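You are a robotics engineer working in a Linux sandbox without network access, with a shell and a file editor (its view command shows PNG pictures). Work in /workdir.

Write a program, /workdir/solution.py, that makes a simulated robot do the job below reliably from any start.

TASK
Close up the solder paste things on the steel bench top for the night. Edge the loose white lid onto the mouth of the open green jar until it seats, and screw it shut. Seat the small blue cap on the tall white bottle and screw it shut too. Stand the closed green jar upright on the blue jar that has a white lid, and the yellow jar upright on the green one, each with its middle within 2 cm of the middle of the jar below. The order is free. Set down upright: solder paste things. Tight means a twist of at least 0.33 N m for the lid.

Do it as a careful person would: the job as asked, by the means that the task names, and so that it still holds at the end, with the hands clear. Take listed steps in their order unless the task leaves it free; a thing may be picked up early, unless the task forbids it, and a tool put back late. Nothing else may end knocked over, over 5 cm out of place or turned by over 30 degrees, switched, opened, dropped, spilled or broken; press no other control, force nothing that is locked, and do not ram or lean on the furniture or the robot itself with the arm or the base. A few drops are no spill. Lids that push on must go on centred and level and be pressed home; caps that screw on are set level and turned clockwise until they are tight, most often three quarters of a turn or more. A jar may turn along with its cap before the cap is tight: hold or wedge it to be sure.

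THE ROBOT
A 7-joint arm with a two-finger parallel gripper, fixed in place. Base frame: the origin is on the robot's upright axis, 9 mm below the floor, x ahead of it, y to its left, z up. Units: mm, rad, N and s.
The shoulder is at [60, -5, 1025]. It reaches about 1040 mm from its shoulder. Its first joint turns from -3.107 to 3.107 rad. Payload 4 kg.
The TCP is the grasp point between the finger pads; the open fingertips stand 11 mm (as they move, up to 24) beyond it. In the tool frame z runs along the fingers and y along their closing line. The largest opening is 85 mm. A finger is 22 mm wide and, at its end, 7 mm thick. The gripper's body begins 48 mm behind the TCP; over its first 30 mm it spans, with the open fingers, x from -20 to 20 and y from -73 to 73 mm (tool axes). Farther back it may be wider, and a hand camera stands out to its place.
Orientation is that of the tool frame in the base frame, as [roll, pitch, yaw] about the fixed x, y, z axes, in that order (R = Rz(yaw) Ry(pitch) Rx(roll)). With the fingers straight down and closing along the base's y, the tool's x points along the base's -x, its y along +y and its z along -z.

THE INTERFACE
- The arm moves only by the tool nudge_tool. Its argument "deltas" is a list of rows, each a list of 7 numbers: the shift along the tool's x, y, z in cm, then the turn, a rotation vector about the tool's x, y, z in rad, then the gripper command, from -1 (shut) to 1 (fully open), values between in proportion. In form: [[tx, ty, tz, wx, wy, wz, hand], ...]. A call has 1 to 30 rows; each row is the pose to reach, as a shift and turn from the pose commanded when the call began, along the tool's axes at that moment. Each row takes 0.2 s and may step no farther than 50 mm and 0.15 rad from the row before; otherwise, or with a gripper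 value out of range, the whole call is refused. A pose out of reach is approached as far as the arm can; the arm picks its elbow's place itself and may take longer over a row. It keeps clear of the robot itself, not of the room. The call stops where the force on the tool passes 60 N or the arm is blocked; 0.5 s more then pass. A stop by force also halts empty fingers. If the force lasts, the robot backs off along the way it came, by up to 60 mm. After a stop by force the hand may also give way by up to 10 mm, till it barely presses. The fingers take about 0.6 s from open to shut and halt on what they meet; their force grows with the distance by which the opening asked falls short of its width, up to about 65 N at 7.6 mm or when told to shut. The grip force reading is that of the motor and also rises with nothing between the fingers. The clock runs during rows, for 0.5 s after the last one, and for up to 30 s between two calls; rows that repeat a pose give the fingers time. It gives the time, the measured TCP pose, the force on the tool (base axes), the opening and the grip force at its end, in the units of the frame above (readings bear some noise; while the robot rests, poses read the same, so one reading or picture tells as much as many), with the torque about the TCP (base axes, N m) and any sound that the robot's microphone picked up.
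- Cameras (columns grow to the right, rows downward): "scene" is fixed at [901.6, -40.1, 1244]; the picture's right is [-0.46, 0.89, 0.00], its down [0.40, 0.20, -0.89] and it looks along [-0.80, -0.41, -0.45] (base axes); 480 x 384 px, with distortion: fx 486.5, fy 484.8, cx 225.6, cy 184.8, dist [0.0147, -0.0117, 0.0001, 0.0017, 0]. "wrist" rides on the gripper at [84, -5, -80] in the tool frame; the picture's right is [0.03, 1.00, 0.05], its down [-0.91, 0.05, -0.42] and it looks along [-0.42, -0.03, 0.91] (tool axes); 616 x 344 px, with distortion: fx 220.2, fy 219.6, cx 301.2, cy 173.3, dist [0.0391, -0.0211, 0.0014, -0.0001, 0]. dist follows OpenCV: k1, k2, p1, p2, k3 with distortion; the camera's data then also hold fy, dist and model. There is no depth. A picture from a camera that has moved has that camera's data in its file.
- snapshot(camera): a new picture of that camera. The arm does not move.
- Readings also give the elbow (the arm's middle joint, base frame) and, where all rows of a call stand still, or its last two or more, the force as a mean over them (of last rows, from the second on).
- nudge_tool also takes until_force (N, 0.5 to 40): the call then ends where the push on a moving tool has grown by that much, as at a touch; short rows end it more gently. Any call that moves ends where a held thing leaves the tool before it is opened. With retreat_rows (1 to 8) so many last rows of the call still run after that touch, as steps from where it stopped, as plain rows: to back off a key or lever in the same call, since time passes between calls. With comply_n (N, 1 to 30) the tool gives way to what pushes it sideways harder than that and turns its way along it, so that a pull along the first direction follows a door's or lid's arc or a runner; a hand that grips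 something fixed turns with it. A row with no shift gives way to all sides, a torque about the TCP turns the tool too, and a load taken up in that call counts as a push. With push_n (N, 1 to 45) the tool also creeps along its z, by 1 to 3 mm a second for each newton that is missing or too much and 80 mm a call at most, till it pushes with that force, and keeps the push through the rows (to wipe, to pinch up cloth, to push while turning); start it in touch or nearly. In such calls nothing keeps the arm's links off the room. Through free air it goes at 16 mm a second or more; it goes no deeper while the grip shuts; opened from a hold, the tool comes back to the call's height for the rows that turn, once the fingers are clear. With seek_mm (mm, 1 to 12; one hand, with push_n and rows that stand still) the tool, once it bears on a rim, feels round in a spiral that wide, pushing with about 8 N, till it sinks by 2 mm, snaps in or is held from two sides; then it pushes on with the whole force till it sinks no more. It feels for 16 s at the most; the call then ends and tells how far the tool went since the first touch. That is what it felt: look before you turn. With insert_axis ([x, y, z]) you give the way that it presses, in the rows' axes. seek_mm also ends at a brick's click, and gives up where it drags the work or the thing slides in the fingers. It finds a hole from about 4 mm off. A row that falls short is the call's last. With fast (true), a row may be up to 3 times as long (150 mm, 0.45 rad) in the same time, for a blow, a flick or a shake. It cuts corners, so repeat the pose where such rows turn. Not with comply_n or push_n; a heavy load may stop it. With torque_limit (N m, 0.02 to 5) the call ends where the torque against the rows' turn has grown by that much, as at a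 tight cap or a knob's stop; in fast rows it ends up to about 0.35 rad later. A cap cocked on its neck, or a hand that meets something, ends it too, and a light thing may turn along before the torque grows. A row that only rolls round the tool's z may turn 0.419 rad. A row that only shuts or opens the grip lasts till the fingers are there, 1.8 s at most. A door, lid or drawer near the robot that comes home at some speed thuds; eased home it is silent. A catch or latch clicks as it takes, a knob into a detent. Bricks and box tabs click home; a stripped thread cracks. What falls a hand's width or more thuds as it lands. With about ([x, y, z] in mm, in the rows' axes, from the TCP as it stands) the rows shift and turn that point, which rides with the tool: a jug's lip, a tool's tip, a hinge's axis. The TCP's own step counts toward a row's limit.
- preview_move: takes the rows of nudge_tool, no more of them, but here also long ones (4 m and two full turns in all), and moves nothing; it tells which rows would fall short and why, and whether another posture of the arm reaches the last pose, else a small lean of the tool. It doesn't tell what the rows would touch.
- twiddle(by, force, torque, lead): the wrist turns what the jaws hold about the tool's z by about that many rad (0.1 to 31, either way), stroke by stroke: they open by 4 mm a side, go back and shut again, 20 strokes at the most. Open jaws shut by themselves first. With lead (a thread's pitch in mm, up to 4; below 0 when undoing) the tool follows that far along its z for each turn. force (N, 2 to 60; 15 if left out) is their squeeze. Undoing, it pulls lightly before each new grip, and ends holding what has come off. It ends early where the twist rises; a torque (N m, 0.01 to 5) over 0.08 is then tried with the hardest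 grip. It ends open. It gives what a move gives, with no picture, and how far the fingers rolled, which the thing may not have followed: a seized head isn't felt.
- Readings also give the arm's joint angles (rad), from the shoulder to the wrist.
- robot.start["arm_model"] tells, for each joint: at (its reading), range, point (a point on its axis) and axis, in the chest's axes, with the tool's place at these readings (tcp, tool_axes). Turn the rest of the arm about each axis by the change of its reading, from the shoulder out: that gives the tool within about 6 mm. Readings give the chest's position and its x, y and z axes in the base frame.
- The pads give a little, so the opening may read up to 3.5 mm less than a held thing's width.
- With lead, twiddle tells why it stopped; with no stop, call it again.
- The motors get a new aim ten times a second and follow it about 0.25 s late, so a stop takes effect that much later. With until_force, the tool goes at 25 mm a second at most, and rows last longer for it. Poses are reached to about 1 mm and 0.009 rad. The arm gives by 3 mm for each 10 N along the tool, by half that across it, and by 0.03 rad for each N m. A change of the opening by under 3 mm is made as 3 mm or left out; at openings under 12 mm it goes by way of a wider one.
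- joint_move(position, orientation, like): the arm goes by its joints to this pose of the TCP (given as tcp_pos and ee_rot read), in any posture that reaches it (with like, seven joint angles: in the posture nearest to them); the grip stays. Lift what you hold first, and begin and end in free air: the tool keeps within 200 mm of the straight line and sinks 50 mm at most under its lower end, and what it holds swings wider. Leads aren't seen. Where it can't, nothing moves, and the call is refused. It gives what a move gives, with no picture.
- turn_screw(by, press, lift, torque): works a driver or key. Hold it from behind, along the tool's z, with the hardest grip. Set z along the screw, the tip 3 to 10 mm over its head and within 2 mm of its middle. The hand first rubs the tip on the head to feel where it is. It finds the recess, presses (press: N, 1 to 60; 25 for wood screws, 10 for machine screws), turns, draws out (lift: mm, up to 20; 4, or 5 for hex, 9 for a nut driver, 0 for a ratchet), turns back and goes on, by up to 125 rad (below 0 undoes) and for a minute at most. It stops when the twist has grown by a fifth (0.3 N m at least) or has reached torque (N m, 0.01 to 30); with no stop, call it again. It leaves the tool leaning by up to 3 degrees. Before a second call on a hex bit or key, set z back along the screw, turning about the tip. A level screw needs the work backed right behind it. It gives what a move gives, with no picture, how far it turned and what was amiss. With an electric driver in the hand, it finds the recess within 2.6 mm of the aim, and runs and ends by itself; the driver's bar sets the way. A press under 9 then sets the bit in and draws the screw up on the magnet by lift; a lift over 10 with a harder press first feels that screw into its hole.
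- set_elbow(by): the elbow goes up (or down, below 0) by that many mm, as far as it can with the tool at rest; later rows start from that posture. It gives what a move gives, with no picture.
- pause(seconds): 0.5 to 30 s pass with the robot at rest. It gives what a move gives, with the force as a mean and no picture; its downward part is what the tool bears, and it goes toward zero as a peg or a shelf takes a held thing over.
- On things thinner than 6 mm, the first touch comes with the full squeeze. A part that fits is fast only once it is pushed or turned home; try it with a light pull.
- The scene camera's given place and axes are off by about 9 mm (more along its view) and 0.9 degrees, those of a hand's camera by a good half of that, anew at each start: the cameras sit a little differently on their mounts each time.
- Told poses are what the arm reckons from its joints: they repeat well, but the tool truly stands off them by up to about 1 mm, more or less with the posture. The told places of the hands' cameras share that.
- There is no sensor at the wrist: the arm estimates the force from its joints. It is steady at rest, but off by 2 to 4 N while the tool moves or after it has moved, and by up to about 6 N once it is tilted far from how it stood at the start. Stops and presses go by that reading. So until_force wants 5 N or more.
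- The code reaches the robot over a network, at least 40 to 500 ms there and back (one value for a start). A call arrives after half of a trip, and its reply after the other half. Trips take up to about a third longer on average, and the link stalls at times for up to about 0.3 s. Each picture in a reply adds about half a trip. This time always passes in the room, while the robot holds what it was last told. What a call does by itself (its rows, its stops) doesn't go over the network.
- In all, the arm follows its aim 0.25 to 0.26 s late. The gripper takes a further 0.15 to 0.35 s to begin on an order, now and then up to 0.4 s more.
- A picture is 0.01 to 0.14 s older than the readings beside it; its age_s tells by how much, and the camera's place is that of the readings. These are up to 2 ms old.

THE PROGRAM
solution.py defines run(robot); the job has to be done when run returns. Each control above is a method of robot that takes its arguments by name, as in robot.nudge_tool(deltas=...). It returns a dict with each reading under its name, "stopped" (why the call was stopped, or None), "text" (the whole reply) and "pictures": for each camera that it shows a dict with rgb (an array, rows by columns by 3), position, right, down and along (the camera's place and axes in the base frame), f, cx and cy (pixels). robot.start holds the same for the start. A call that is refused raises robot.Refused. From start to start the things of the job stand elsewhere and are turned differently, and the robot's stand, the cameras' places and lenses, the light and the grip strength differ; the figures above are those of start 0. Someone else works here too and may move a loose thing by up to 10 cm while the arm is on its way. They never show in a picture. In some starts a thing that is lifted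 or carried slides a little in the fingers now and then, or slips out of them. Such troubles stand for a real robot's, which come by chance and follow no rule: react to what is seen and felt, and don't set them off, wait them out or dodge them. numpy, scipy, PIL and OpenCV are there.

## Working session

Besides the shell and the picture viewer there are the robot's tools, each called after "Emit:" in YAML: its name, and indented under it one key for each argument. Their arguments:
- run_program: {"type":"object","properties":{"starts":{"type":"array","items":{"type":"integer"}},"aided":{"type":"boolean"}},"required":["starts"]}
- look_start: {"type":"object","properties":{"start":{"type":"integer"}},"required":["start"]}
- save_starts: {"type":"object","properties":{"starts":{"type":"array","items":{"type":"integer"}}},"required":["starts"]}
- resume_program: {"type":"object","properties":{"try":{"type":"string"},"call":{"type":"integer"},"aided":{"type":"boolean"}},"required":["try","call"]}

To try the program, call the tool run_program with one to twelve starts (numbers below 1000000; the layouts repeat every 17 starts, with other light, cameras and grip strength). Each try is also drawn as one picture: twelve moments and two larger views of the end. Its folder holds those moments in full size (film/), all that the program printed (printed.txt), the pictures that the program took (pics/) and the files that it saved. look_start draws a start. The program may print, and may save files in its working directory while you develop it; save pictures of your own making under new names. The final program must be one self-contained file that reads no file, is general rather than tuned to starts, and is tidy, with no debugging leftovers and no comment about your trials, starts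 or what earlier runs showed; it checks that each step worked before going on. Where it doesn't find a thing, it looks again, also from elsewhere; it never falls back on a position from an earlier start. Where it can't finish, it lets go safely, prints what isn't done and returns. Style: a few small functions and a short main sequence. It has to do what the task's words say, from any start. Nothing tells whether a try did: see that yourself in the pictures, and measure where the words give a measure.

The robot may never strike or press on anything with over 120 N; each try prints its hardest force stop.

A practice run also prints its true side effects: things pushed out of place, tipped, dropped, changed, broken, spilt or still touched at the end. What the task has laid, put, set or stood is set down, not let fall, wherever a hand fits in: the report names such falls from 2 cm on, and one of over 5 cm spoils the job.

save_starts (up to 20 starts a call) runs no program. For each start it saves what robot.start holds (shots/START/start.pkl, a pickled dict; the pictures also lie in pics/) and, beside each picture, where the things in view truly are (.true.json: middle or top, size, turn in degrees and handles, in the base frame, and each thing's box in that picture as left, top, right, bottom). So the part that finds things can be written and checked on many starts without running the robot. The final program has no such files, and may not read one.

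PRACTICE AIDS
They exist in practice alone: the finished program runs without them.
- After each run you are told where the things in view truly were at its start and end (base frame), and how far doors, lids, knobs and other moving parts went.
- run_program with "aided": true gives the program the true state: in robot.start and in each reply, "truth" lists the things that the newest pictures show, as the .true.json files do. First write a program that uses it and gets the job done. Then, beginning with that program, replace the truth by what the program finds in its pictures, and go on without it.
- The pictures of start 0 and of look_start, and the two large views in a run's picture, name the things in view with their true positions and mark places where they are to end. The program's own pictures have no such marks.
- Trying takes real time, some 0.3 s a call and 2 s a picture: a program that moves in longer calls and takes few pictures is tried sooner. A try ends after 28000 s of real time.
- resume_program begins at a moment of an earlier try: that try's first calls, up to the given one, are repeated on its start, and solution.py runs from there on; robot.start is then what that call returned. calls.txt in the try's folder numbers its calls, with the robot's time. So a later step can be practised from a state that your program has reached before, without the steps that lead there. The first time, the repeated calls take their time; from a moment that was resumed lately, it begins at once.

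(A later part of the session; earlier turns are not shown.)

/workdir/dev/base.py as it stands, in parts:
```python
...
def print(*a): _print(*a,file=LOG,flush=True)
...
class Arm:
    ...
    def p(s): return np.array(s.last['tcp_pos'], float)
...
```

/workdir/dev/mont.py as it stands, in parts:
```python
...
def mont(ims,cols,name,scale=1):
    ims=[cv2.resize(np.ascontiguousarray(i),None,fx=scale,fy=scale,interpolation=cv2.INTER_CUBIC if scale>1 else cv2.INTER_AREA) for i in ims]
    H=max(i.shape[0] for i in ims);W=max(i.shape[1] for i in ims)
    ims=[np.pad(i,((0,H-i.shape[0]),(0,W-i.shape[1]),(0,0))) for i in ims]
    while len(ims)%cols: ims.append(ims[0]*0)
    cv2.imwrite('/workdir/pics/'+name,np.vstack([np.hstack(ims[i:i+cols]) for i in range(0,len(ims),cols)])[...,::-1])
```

```bash
cd /workdir && ls && ls dev runs && cat dev/base.py && cat dev/mont.py
```

```text
dev
lay.py
lay2.py
layouts.pkl
ov.py
pics
runs
shots
solution.py
start0
dev:
base.py
e1.py
e2.py
e3.py
e4.py
e5.py
e6.py
e7.py
fr.py
mont.py

runs:
005_start2
006_start2
007_start10
007_start12
007_start19
007_start2
007_start36
008_start10
009_start10
010_start11
010_start13
010_start2
010_start3
010_start36
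010_start4
011_start3
import pickle, time
import numpy as np
from scipy.spatial.transform import Rotation as Rot
np.set_printoptions(suppress=True, precision=2, linewidth=200)

LOG=open('log.txt','w')
_print=print
def print(*a): _print(*a,file=LOG,flush=True)
def down(psi):
    c, s = np.cos(psi), np.sin(psi)
    return np.array([[c, s, 0], [s, -c, 0], [0, 0, -1.]])
def wrap(a): return (a + np.pi) % (2*np.pi) - np.pi

class Arm:
    def __init__(s, robot):
        s.r = robot; s.last = robot.start; s.hand = 1. if robot.start['grasp_force'] < 10 else -1.; s.truth = robot.start.get('truth'); s.pics = []
    def note(s, r, tag=''):
        s.last = r
        if r.get('truth'): s.truth = r['truth']
        print(tag, 't%.1f' % r['time_s'], r['tcp_pos'], r['ee_rot'], 'F', r['force'], 'T', r['torque'], 'w', r['grip_width'], 'g', r['grasp_force'], 'q7', r['joint angles'][6], str(r['stopped'])[:90],
              [l for l in r['text'].split('\n') if not l.startswith(('joints allow','stopped in','mean force')) and l.split(':')[0] not in ('time_s','tcp_pos','ee_rot','force','torque','grip_width','grasp_force','joint angles','elbow','chest position','chest axes')])
        return r
    @property
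    def p(s): return np.array(s.last['tcp_pos'], float)
    @property
    def R(s): return Rot.from_euler('xyz', s.last['ee_rot']).as_matrix()
    @property
    def psi(s): return np.arctan2(s.R[1, 0], s.R[0, 0])
    def q7_at(s, p, turn=0.):
        az = lambda q: np.arctan2(q[1], q[0] - 60)
        return s.last['joint angles'][6] + turn - wrap(az(p) - az(s.p))
    def nudge(s, rows, tag='', **k):
        return s.note(s.r.nudge_tool(deltas=[[float(x) for x in r] for r in rows], **k), tag)
    def move(s, p, psi=None, step=45., hand=None, turn=None, tag='move', **k):
        p = np.array(p, float)
        if hand is not None: s.hand = hand
        if turn is None:
            turn = 0. if psi is None else wrap(psi - s.psi)
            q = s.q7_at(p, turn)
            if abs(q) > np.pi: turn -= 2*np.pi*np.sign(q)
        n = int(max(np.linalg.norm(p - s.p)/step, abs(turn)/.13)) + 1
        psi1 = s.psi + turn
        while n > 0:
            m = min(n, 30); p0, R0 = s.p, s.R
            rows = []
            for i in range(1, m+1):
                rows.append([*(R0.T @ (p - p0) * i/n/10), *Rot.from_matrix(R0.T @ down(psi1 - turn*(1 - i/n))).as_rotvec(), s.hand])
            r = s.nudge(rows, tag, **k)
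            if r['stopped']: break
            turn *= 1 - m/n; n -= m
        return r
    def grip(s, hand):
        s.hand = hand
        return s.nudge([[0]*6 + [hand]], 'grip')
    def snap(s, cam='wrist', tag=''):
        r = s.r.snapshot(camera=cam)
        if r.get('truth'): s.truth = r['truth']
        pic = dict(r['pictures'][cam]); pic.update(tcp=s.p, R=s.R, cam=cam, tag=tag, truth=r.get('truth'), width=s.last['grip_width'])
        s.pics.append(pic)
        return r
    def save(s): pickle.dump(s.pics, open('pics.pkl', 'wb'))
    def show(s):
        for t in s.truth:
            if 'size' in t and np.hypot(t['centre'][0]-s.p[0],t['centre'][1]-s.p[1])<50 and t['centre'][2]>700: print('      ', t['name'], t['centre'], t['yaw'], t['tilt'], t['foot_top_z'])
def opening(w): return float(np.clip(w/42.5 - 1, -1, 1))
LAY={0: {'green': [340.0, -525.0, 758.0, 825.0, 62.0], 'bottle': [17.0, -586.0, 758.0, 947.0, 86.0], 'blue': [429.0, -358.0, 758.0, 825.0, 62.0], 'yellow': [542.0, -359.0, 758.0, 825.0, 62.0], 'lid': [215.0, -458.0, 758.0, 772.0, 52.0], 'cap': [174.0, -348.0, 758.0, 779.0, 37.0]}, 1: {'green': [520.0, -217.0, 766.0, 835.0, 63.0], 'bottle': [202.0, -328.0, 766.0, 959.0, 87.0], 'blue': [526.0, -71.0, 766.0, 835.0, 63.0], 'yellow': [637.0, 4.0, 766.0, 835.0, 63.0], 'lid': [456.0, -300.0, 766.0, 781.0, 53.0], 'cap': [344.0, -215.0, 766.0, 787.0, 38.0]}, 2: {'green': [414.0, -301.0, 766.0, 836.0, 64.0], 'bottle': [428.0, -567.0, 766.0, 962.0, 89.0], 'blue': [585.0, -63.0, 766.0, 836.0, 64.0], 'yellow': [670.0, 38.0, 766.0, 836.0, 64.0], 'lid': [509.0, -273.0, 766.0, 781.0, 54.0], 'cap': [388.0, -216.0, 766.0, 788.0, 39.0]}, 3: {'green': [549.0, -444.0, 817.0, 891.0, 68.0], 'bottle': [234.0, -374.0, 817.0, 1025.0, 94.0], 'blue': [559.0, -156.0, 817.0, 891.0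, 68.0], 'yellow': [646.0, -58.0, 817.0, 891.0, 68.0], 'lid': [470.0, -378.0, 817.0, 832.0, 58.0], 'cap': [355.0, -315.0, 817.0, 840.0, 41.0]}, 4: {'green': [344.0, -590.0, 734.0, 801.0, 61.0], 'bottle': [144.0, -668.0, 734.0, 921.0, 85.0], 'blue': [390.0, -484.0, 734.0, 801.0, 61.0], 'yellow': [505.0, -516.0, 734.0, 801.0, 61.0], 'lid': [184.0, -554.0, 734.0, 748.0, 52.0], 'cap': [150.0, -414.0, 734.0, 754.0, 37.0]}, 5: {'green': [283.0, -563.0, 770.0, 839.0, 63.0], 'bottle': [-16.0, -560.0, 770.0, 964.0, 88.0], 'blue': [315.0, -457.0, 770.0, 839.0, 63.0], 'yellow': [436.0, -436.0, 770.0, 839.0, 63.0], 'lid': [102.0, -571.0, 770.0, 785.0, 54.0], 'cap': [42.0, -426.0, 770.0, 791.0, 38.0]}, 6: {'green': [371.0, -526.0, 866.0, 944.0, 71.0], 'bottle': [26.0, -441.0, 866.0, 1084.0, 99.0], 'blue': [429.0, -331.0, 866.0, 944.0, 71.0], 'yellow': [574.0, -332.0, 866.0, 944.0, 71.0], 'lid': [195.0, -474.0, 866.0, 882.0, 60.0], 'cap': [135.0, -326.0, 866.0, 890.0, 43.0]}, 7: {'green': [532.0, -407.0, 786.0, 857.0, 64.0], 'bottle': [338.0, -497.0, 786.0, 983.0, 89.0], 'blue': [533.0, -213.0, 786.0, 857.0, 64.0], 'yellow': [622.0, -139.0, 786.0, 857.0, 64.0], 'lid': [422.0, -418.0, 786.0, 801.0, 55.0], 'cap': [304.0, -347.0, 786.0, 808.0, 39.0]}, 8: {'green': [274.0, -588.0, 742.0, 809.0, 62.0], 'bottle': [35.0, -526.0, 742.0, 931.0, 86.0], 'blue': [373.0, -522.0, 742.0, 809.0, 62.0], 'yellow': [502.0, -526.0, 742.0, 809.0, 62.0], 'cap': [129.0, -461.0, 742.0, 762.0, 37.0]}, 9: {'green': [357.0, -497.0, 843.0, 919.0, 70.0], 'bottle': [-2.0, -459.0, 843.0, 1057.0, 97.0], 'blue': [426.0, -368.0, 843.0, 919.0, 70.0], 'yellow': [556.0, -374.0, 843.0, 919.0, 70.0], 'lid': [217.0, -513.0, 843.0, 859.0, 59.0], 'cap': [162.0, -375.0, 843.0, 866.0, 42.0]}, 10: {'green': [604.0, -138.0, 835.0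, 909.0, 68.0], 'bottle': [297.0, -502.0, 835.0, 1044.0, 95.0], 'blue': [661.0, -2.0, 835.0, 909.0, 68.0], 'yellow': [748.0, 63.0, 835.0, 909.0, 68.0], 'lid': [561.0, -251.0, 835.0, 850.0, 58.0], 'cap': [432.0, -173.0, 835.0, 857.0, 41.0]}, 11: {'green': [717.0, -277.0, 830.0, 905.0, 69.0], 'bottle': [350.0, -417.0, 830.0, 1040.0, 95.0], 'blue': [653.0, 13.0, 830.0, 905.0, 69.0], 'yellow': [756.0, 128.0, 830.0, 905.0, 69.0], 'lid': [595.0, -235.0, 830.0, 846.0, 58.0], 'cap': [463.0, -179.0, 830.0, 853.0, 42.0]}, 12: {'green': [488.0, -274.0, 830.0, 905.0, 69.0], 'bottle': [318.0, -435.0, 830.0, 1041.0, 96.0], 'blue': [572.0, -145.0, 830.0, 905.0, 69.0], 'yellow': [676.0, -57.0, 830.0, 905.0, 69.0], 'lid': [467.0, -376.0, 830.0, 846.0, 59.0], 'cap': [325.0, -301.0, 830.0, 853.0, 42.0]}, 13: {'green': [293.0, -652.0, 853.0, 930.0, 70.0], 'bottle': [25.0, -599.0, 853.0, 1069.0, 98.0], 'blue': [381.0, -378.0, 853.0, 930.0, 70.0], 'yellow': [522.0, -385.0, 853.0, 930.0, 70.0], 'lid': [157.0, -522.0, 853.0, 869.0, 60.0], 'cap': [118.0, -372.0, 853.0, 877.0, 43.0]}, 14: {'green': [585.0, -272.0, 847.0, 924.0, 70.0], 'bottle': [268.0, -355.0, 847.0, 1063.0, 98.0], 'blue': [565.0, -99.0, 847.0, 924.0, 70.0], 'yellow': [666.0, -1.0, 847.0, 924.0, 70.0], 'lid': [482.0, -329.0, 847.0, 863.0, 60.0], 'cap': [337.0, -256.0, 847.0, 870.0, 43.0]}, 15: {'green': [612.0, -218.0, 816.0, 891.0, 68.0], 'bottle': [410.0, -498.0, 816.0, 1025.0, 94.0], 'blue': [522.0, -99.0, 816.0, 891.0, 68.0], 'yellow': [626.0, 14.0, 816.0, 891.0, 68.0], 'lid': [454.0, -331.0, 816.0, 832.0, 58.0], 'cap': [303.0, -256.0, 816.0, 839.0, 41.0]}, 16: {'green': [558.0, -327.0, 767.0, 835.0, 62.0], 'bottle': [287.0, -500.0, 767.0, 958.0, 87.0], 'blue': [533.0, -173.0, 767.0, 835.0, 62.0], 'yellow': [632.0, -118.0, 767.0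, 835.0, 62.0], 'lid': [421.0, -377.0, 767.0, 781.0, 53.0], 'cap': [316.0, -318.0, 767.0, 788.0, 38.0]}}
def layout(truth):
    c=truth[1]['centre']
    return min(LAY.values(),key=lambda l:np.hypot(l['bottle'][0]-c[0],l['bottle'][1]-c[1]))

def where(a, kind):
    a.snap(); T = a.truth
    if kind in ('green','bottle','blue','yellow'): t = T[('green','bottle','blue','yellow').index(kind)]
    else: t = [t for t in T if t['name']=='lid' and t['foot_top_z'][0] < T[1]['foot_top_z'][0]+5 and (t['size'][2]>18)==(kind=='cap')][0]
    return t['centre'][:2]+t['foot_top_z']+[t['size'][0]]
def still(a, n, tag, **k): return a.nudge([[0]*6+[a.hand]]*n, tag, **k)
def roll(a, by, n, tag, **k): return a.nudge([[0,0,0,0,0,by*j/n,a.hand] for j in range(1,n+1)], tag, **k)
FUR={0: ([399.9, -594.7], [0.0896, -0.996], 0.945, 758.0), 1: ([673.0, -183.0], [0.717, -0.6971], 0.96, 766.0), 2: ([708.0, -183.0], [0.76, -0.65], 0.98, 766.0), 3: ([730.0, -237.0], [0.7317, -0.6816], 1.04, 817.0), 4: ([285.0, -643.0], [-0.0995, -0.995], 0.935, 734.0), 5: ([402.9, -620.0], [0.0698, -0.9976], 0.97, 770.0), 6: ([406.0, -605.0], [0.0896, -0.996], 1.09, 866.0), 7: ([704.0, -284.4], [0.6712, -0.7413], 0.985, 786.0), 8: ([273.0, -683.3], [-0.04, -0.9992], 0.945, 742.0), 9: ([441.0, -571.0], [0.1005, -0.9949], 1.065, 843.0), 10: ([703.0, -225.0], [0.6919, -0.722], 1.045, 835.0), 11: ([758.2, -113.8], [0.7867, -0.6174], 1.05, 830.0), 12: ([689.0, -287.0], [0.65, -0.76], 1.055, 830.0), 13: ([406.0, -577.0], [0.1005, -0.9949], 1.08, 853.0), 14: ([724.5, -213.8], [0.7267, -0.6869], 1.08, 847.0), 15: ([695.0, -173.0], [0.76, -0.65], 1.04, 816.0), 16: ([660.4, -316.8], [0.6034, -0.7974], 0.955, 767.0)}
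def furniture(k):
    o,v,s,z0=FUR[k]; o=np.array(o); v=np.array(v); u=np.array([v[1],-v[0]]); C=[]
    def box(u0,u1,v0,v1,top):
        for a in np.linspace(u0,u1,int((u1-u0)/12)+2):
            for b in np.linspace(v0,v1,int((v1-v0)/12)+2): C.append([*(o+s*(a*u+b*v)),z0+s*top,0])
    box(-250,50,3,320,250); box(-160,-40,-25,0,146); box(-210,-85,-22,0,64); box(220,415,54,290,130); box(300,334,30,54,64); box(287,400,105,165,390)
    return C
def hand_discs(w):
    return np.array([[0,w/2+5,-22,12],[0,-w/2-5,-22,12],[0,w/2+14,15,18],[0,-w/2-14,15,18],[0,0,48,48],[-40,0,95,24],[80,0,60,28],[62,25,150,28],[62,-25,150,28]])
def clearance(C,p,psi,w=85):
    H=hand_discs(w); xy=p[:2]+H[:,:2]@down(psi)[:2,:2].T
    d=np.linalg.norm(xy[:,None]-C[:,:2],axis=2)-H[:,3:4]-C[:,3]
    return np.maximum(d,(p[2]+H[:,2:3])-C[:,2]).min()
import cv2,numpy as np
def mont(ims,cols,name,scale=1):
    ims=[cv2.resize(np.ascontiguousarray(i),None,fx=scale,fy=scale,interpolation=cv2.INTER_CUBIC if scale>1 else cv2.INTER_AREA) for i in ims]
    H=max(i.shape[0] for i in ims);W=max(i.shape[1] for i in ims)
    ims=[np.pad(i,((0,H-i.shape[0]),(0,W-i.shape[1]),(0,0))) for i in ims]
    while len(ims)%cols: ims.append(ims[0]*0)
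    cv2.imwrite('/workdir/pics/'+name,np.vstack([np.hstack(ims[i:i+cols]) for i in range(0,len(ims),cols)])[...,::-1])
```

```bash
cd /workdir && cat dev/e6.py && cat dev/e7.py
```

```text
def run(robot):
    a = Arm(robot)
    try: go(a, robot)
    finally: a.save()
def go(a, robot):
    L = dict(layout(a.truth)); k=[i for i in LAY if LAY[i]==L][0]; s,z0=FUR[k][2:]
    F=furniture(k)
    def update():
        T=a.truth
        for n,t in zip(('green','bottle','blue','yellow'),T): L[n]=t['centre'][:2]+t['foot_top_z']+[t['size'][0]]
        for t in T:
            if t['name']=='lid' and abs(t['foot_top_z'][0]-z0)<5: L['cap' if t['size'][2]>18 else 'lid']=t['centre'][:2]+t['foot_top_z']+[t['size'][0]]
    def snap(tag):
        old=dict(L); a.snap(tag=tag); update(); a.pics[-1]['L']=dict(L)
        for n in old:
            if np.hypot(old[n][0]-L[n][0],old[n][1]-L[n][1])>2: print('MOVED',n,old[n],L[n],tag,a.p)
    def cols(): return np.array(F+[[t[0],t[1],t[3],t[4]/2] for t in L.values()])
    sg=np.sign(a.last['joint angles'][6]); z=a.p[2]
    azs=np.radians([-110,-85,-60,-35,-10,15])
    if np.arctan2(a.p[1],a.p[0]-60)>-.8: azs=azs[::-1]
    for az in azs:
        a.move([60+400*np.cos(az),400*np.sin(az),z], az+sg*2.6); snap('survey')
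    top=z0+270*s+20
    def visit(p,psi,tag):
        p=np.array(p,float); C=cols()
        turn=wrap(psi-a.psi); q=a.q7_at(p,turn)
        if abs(q)>np.pi: turn-=2*np.pi*np.sign(q)
        if min(clearance(C,a.p+(p-a.p)*t,a.psi+turn*t) for t in np.linspace(.1,1,10))<8: print('skip',tag); return False
        a.move(p,psi)
        if tag: snap(tag)
        return True
    for n in ('bottle','cap','lid','green','blue','yellow'):
        if n not in L: continue
        t=L[n]; az=np.arctan2(t[1],t[0]-60); C=cols()
        psi=max(az+sg*np.arange(1.3,2.61,.1),key=lambda q:min(25,clearance(C,np.array([t[0],t[1],t[3]+40.]),q))+abs(q-az))
        e=np.array([np.cos(psi),np.sin(psi)])
        visit([*L[n][:2],top+(40 if n=='bottle' else 0)],psi,n+'_high')
        if n=='green':
            r=np.array([np.cos(az),np.sin(az)]); l=np.array([-r[1],r[0]])
            for d in (35*l,30*r,-35*l,-35*r): visit([*(t[:2]+d),top],psi,'stereo')
            visit([*L[n][:2],top],psi,'')
        if n=='yellow':
            for h,qs in ((130,(2.6,1.6,.6)),(40,(.6,1.6,2.6))):
                for q in qs: visit([*L[n][:2],t[3]+h],az+sg*q,'calib')
            break
        if n!='bottle': visit([*L[n][:2],t[3]+110],psi,n+'_mid')
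        visit([*L[n][:2],t[3]+40],psi,n+'_low')
        if n in('bottle','green'): visit([*(L[n][:2]-55*e),t[3]+50],psi,n+'_nadir')
        a.move([*a.p[:2],top])
    t=L['yellow']; psi=az+sg*2.0
    a.move([*t[:2],t[3]+35],psi,hand=opening(55*s-20))
    a.move([*t[:2],t[3]+30],psi-.15)
    a.move([*t[:2],t[3]+10],until_force=6)
    still(a,12,'push',push_n=45,comply_n=1)
    for i in range(6): roll(a,.06,1,'s45',push_n=45)
    a.nudge([[0,0,.25,0,0,0,a.hand],[0,0,.5,0,0,0,a.hand]],'more',comply_n=1)
    for i in range(6): roll(a,.06,1,'s55')
    snap('press'); a.show()
    still(a,6,'unpush',push_n=5,comply_n=1)
    a.move(a.p+[0,0,30]); snap('after'); a.show()
def run(robot):
    a = Arm(robot)
    L = layout(a.truth); t=L['yellow']; z0=t[2]
    az=np.arctan2(t[1],t[0]-60); psi=az-2.1
    a.move([*t[:2], t[3]+150], psi, hand=opening(80))
    a.move([*t[:2], t[3]+40], psi); t=where(a,'yellow')
    a.move([*t[:2], t[3]+7], psi); a.move([*t[:2], t[3]+7], psi)
    a.grip(-1)
    still(a,10,'push',push_n=35,comply_n=1)
    def steps(d,n):
        out=[]
        for i in range(n):
            r=robot.nudge_tool(deltas=[[0,0,0,0,0,d,-1]]); a.last=r
            out.append('%.3f:%.2f'%(wrap(psi-a.psi),r['torque'][2]))
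        print('steps',d,*out,r['force'],r['tcp_pos'],r['grasp_force']); a.snap(); a.show()
    steps(-.01,14); steps(-.05,3)
    steps(.04,4); steps(.01,18)
    steps(-.01,12); steps(-.05,3)
    roll(a,.5,10,'lim',torque_limit=.22); a.snap(); a.show()
    still(a,10,'push',push_n=35,comply_n=1)
    steps(-.01,10)
```

```bash
cd /workdir && cat > dev/v1.py <<'E'
import pickle,sys
sys.path.insert(0,'dev')
from mont import mont
for st in (2,36,4,3,11,13):
    P=pickle.load(open(f'runs/010_start{st}/pics.pkl','rb'))
    print(st,len(P),[p['tag'] for p in P], P[0]['f'], P[0].keys())
    mont([p['rgb'] for p in P if p['tag']=='survey'],3,f'survey{st}.png')
    mont([p['rgb'] for p in P if p['tag'] not in('survey','stereo','calib')],4,f'look{st}.png',.75)
E
python3 dev/v1.py
```

```text
2 35 ['survey', 'survey', 'survey', 'survey', 'survey', 'survey', 'bottle_high', 'bottle_low', 'bottle_nadir', 'cap_high', 'cap_mid', 'cap_low', 'lid_high', 'lid_mid', 'lid_low', 'green_high', 'stereo', 'stereo', 'stereo', 'stereo', 'green_mid', 'green_low', 'green_nadir', 'blue_high', 'blue_mid', 'blue_low', 'yellow_high', 'calib', 'calib', 'calib', 'calib', 'calib', 'calib', 'press', 'after'] 230.7 dict_keys(['position', 'right', 'down', 'along', 'f', 'cx', 'cy', 'fy', 'dist', 'model', 'age_s', 'rgb', 'tcp', 'R', 'cam', 'tag', 'truth', 'width', 'L'])
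36 35 ['survey', 'survey', 'survey', 'survey', 'survey', 'survey', 'bottle_high', 'bottle_low', 'bottle_nadir', 'cap_high', 'cap_mid', 'cap_low', 'lid_high', 'lid_mid', 'lid_low', 'green_high', 'stereo', 'stereo', 'stereo', 'stereo', 'green_mid', 'green_low', 'green_nadir', 'blue_high', 'blue_mid', 'blue_low', 'yellow_high', 'calib', 'calib', 'calib', 'calib', 'calib', 'calib', 'press', 'after'] 164.8 dict_keys(['position', 'right', 'down', 'along', 'f', 'cx', 'cy', 'fy', 'dist', 'model', 'age_s', 'rgb', 'tcp', 'R', 'cam', 'tag', 'truth', 'width', 'L'])
4 31 ['survey', 'survey', 'survey', 'survey', 'survey', 'survey', 'bottle_high', 'bottle_low', 'cap_high', 'cap_mid', 'cap_low', 'lid_high', 'lid_mid', 'lid_low', 'green_high', 'stereo', 'stereo', 'stereo', 'stereo', 'blue_high', 'blue_mid', 'blue_low', 'yellow_high', 'calib', 'calib', 'calib', 'calib', 'calib', 'calib', 'press', 'after'] 180.2 dict_keys(['position', 'right', 'down', 'along', 'f', 'cx', 'cy', 'fy', 'dist', 'model', 'age_s', 'rgb', 'tcp', 'R', 'cam', 'tag', 'truth', 'width', 'L'])
3 32 ['survey', 'survey', 'survey', 'survey', 'survey', 'survey', 'bottle_high', 'bottle_low', 'bottle_nadir', 'cap_high', 'cap_mid', 'lid_high', 'lid_mid', 'lid_low', 'green_high', 'stereo', 'stereo', 'stereo', 'stereo', 'green_mid', 'blue_high', 'blue_mid', 'blue_low', 'yellow_high', 'calib', 'calib', 'calib', 'calib', 'calib', 'calib', 'press', 'after'] 179.7 dict_keys(['position', 'right', 'down', 'along', 'f', 'cx', 'cy', 'fy', 'dist', 'model', 'age_s', 'rgb', 'tcp', 'R', 'cam', 'tag', 'truth', 'width', 'L'])
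11 34 ['survey', 'survey', 'survey', 'survey', 'survey', 'survey', 'bottle_high', 'bottle_low', 'bottle_nadir', 'cap_high', 'cap_mid', 'cap_low', 'lid_high', 'lid_mid', 'lid_low', 'green_high', 'stereo', 'stereo', 'stereo', 'stereo', 'green_mid', 'green_low', 'blue_high', 'blue_mid', 'blue_low', 'yellow_high', 'calib', 'calib', 'calib', 'calib', 'calib', 'calib', 'press', 'after'] 226.0 dict_keys(['position', 'right', 'down', 'along', 'f', 'cx', 'cy', 'fy', 'dist', 'model', 'age_s', 'rgb', 'tcp', 'R', 'cam', 'tag', 'truth', 'width', 'L'])
13 24 ['survey', 'survey', 'survey', 'survey', 'survey', 'survey', 'bottle_high', 'bottle_low', 'bottle_nadir', 'cap_high', 'cap_mid', 'cap_low', 'lid_high', 'lid_mid', 'lid_low', 'green_high', 'stereo', 'stereo', 'stereo', 'stereo', 'green_mid', 'green_low', 'press', 'after'] 181.9 dict_keys(['position', 'right', 'down', 'along', 'f', 'cx', 'cy', 'fy', 'dist', 'model', 'age_s', 'rgb', 'tcp', 'R', 'cam', 'tag', 'truth', 'width', 'L'])
```

View /workdir/pics/survey2.png

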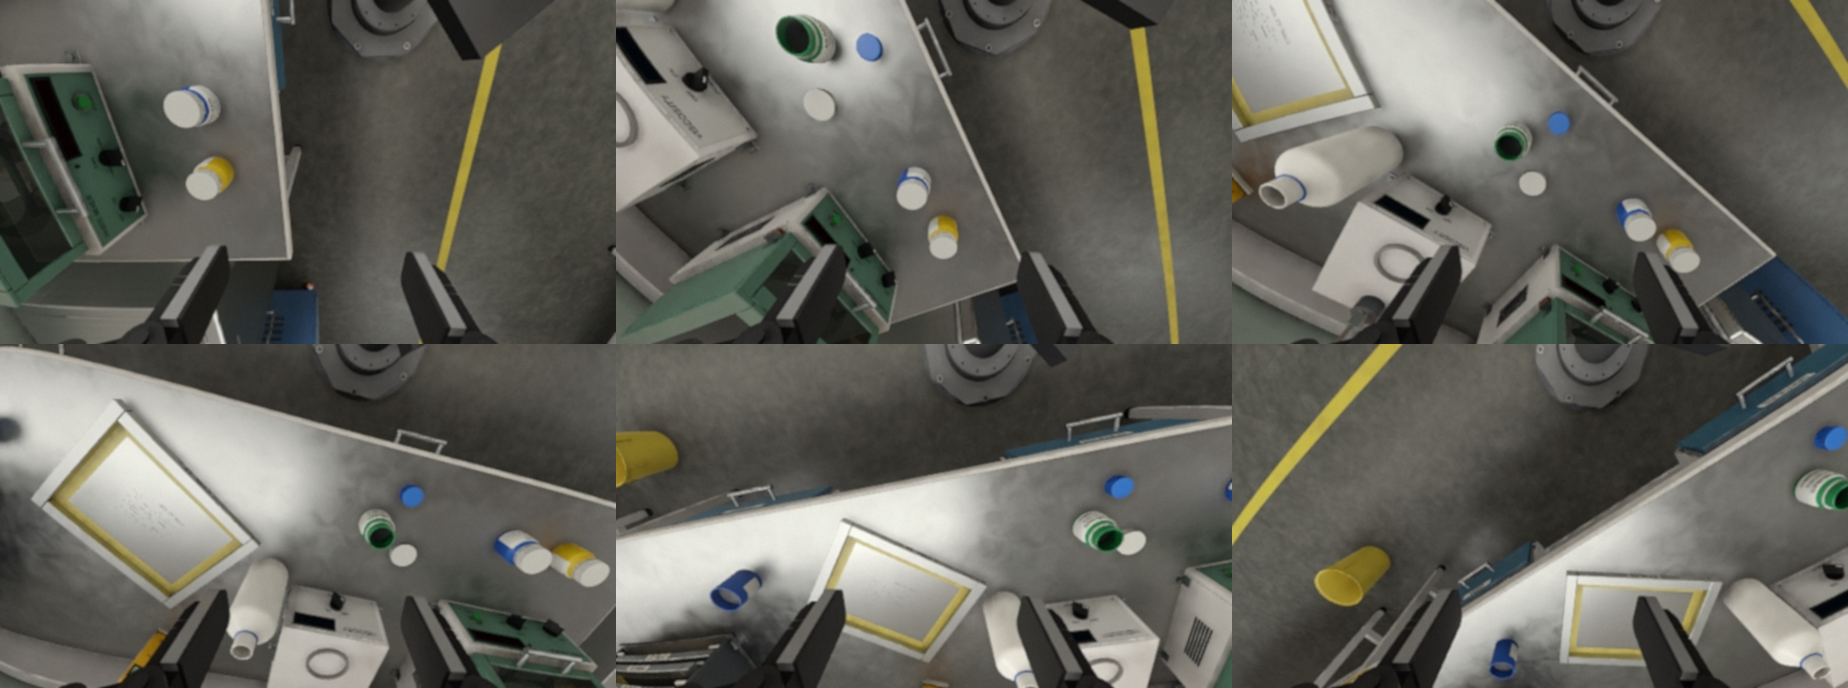

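View /workdir/pics/look2.png

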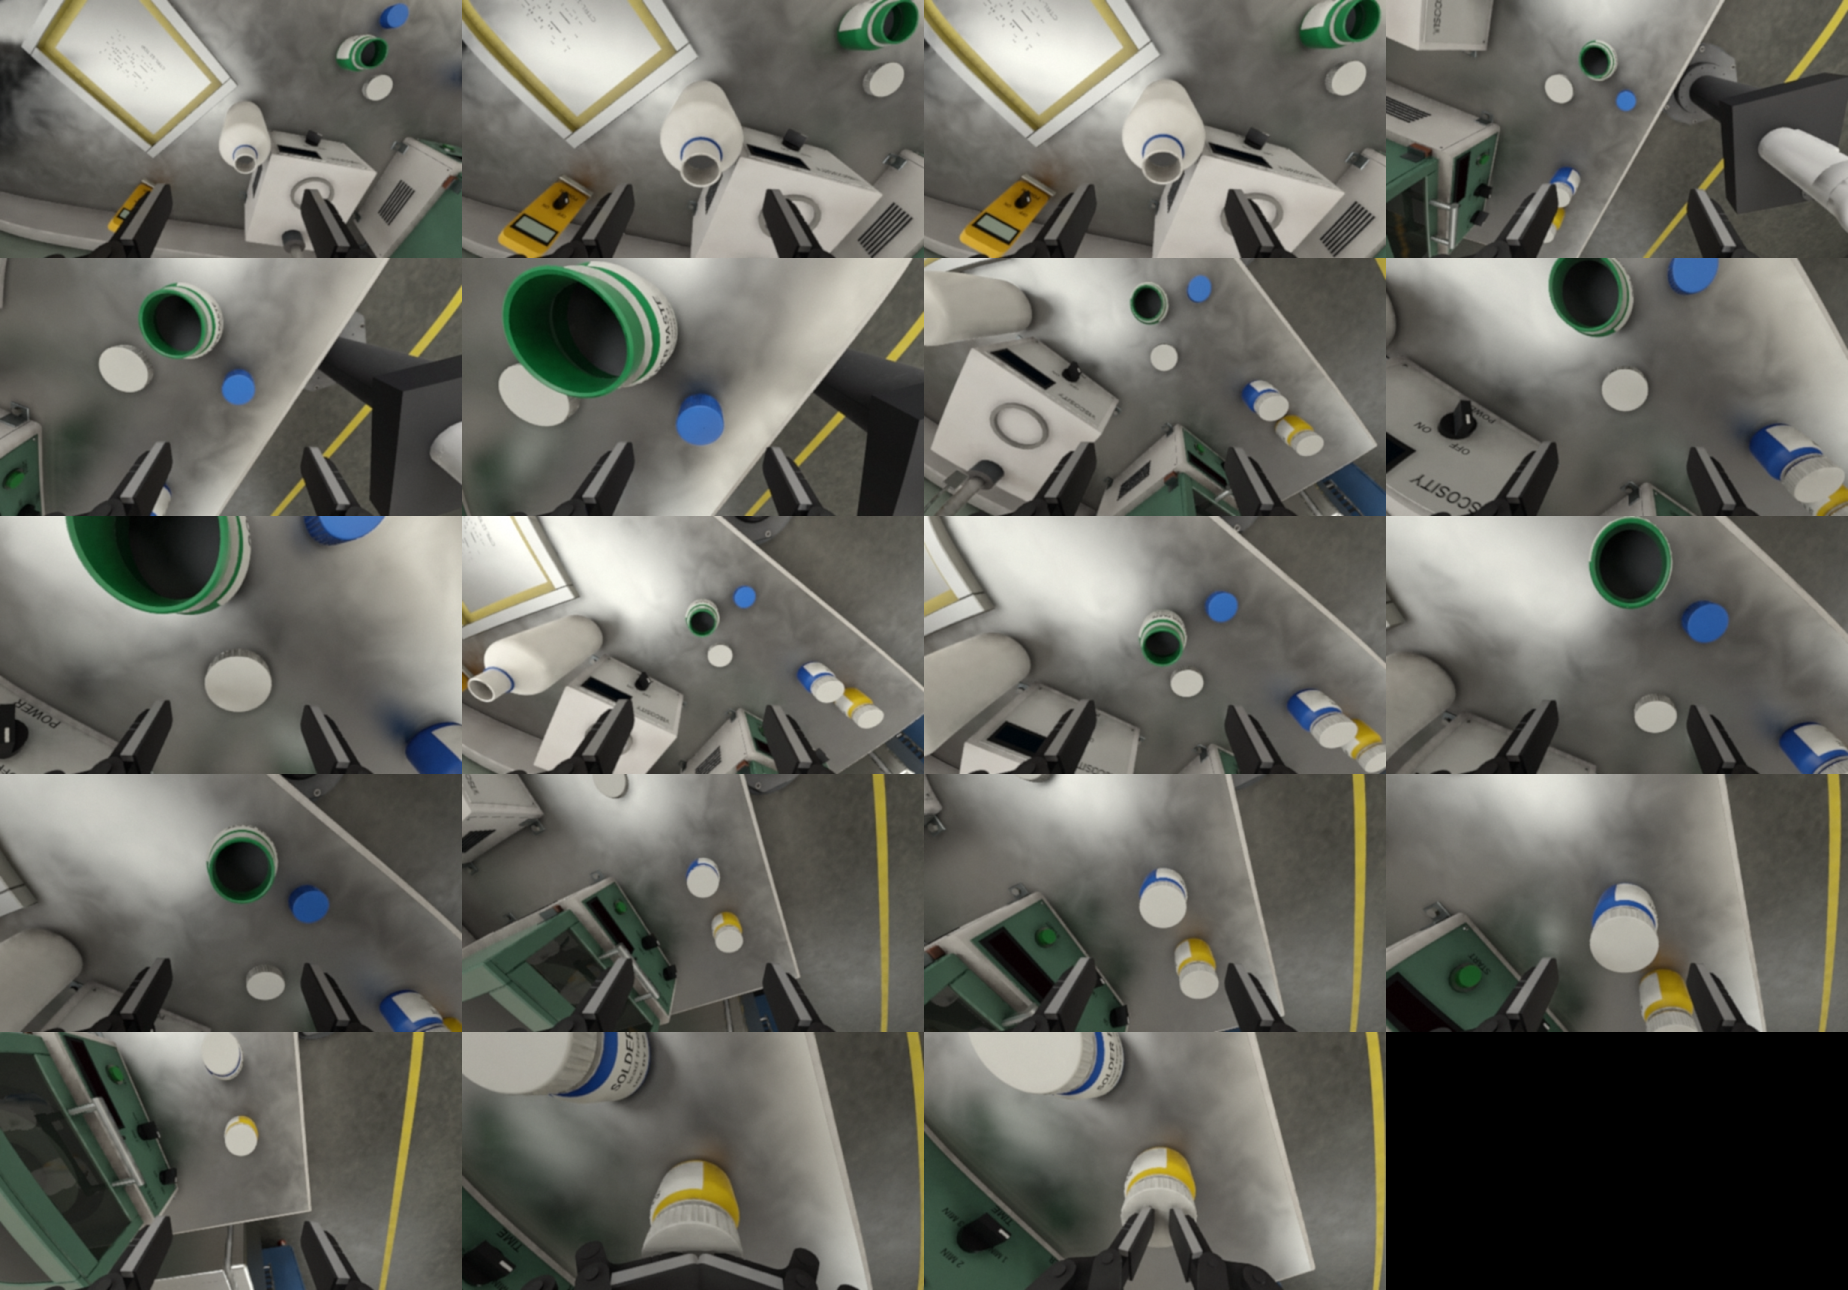

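```bash
cd /workdir && cat > dev/v2.py <<'E'
import pickle,sys
sys.path.insert(0,'dev')
from mont import mont
I=[]
for st in (36,4,3,11,13):
    P=pickle.load(open(f'runs/010_start{st}/pics.pkl','rb'))
    I+=[p['rgb'] for p in P if p['tag']=='survey'][1:5]
mont(I,4,'surveys.png',.78)
E
python3 dev/v2.py
```

```text
(no output)
```

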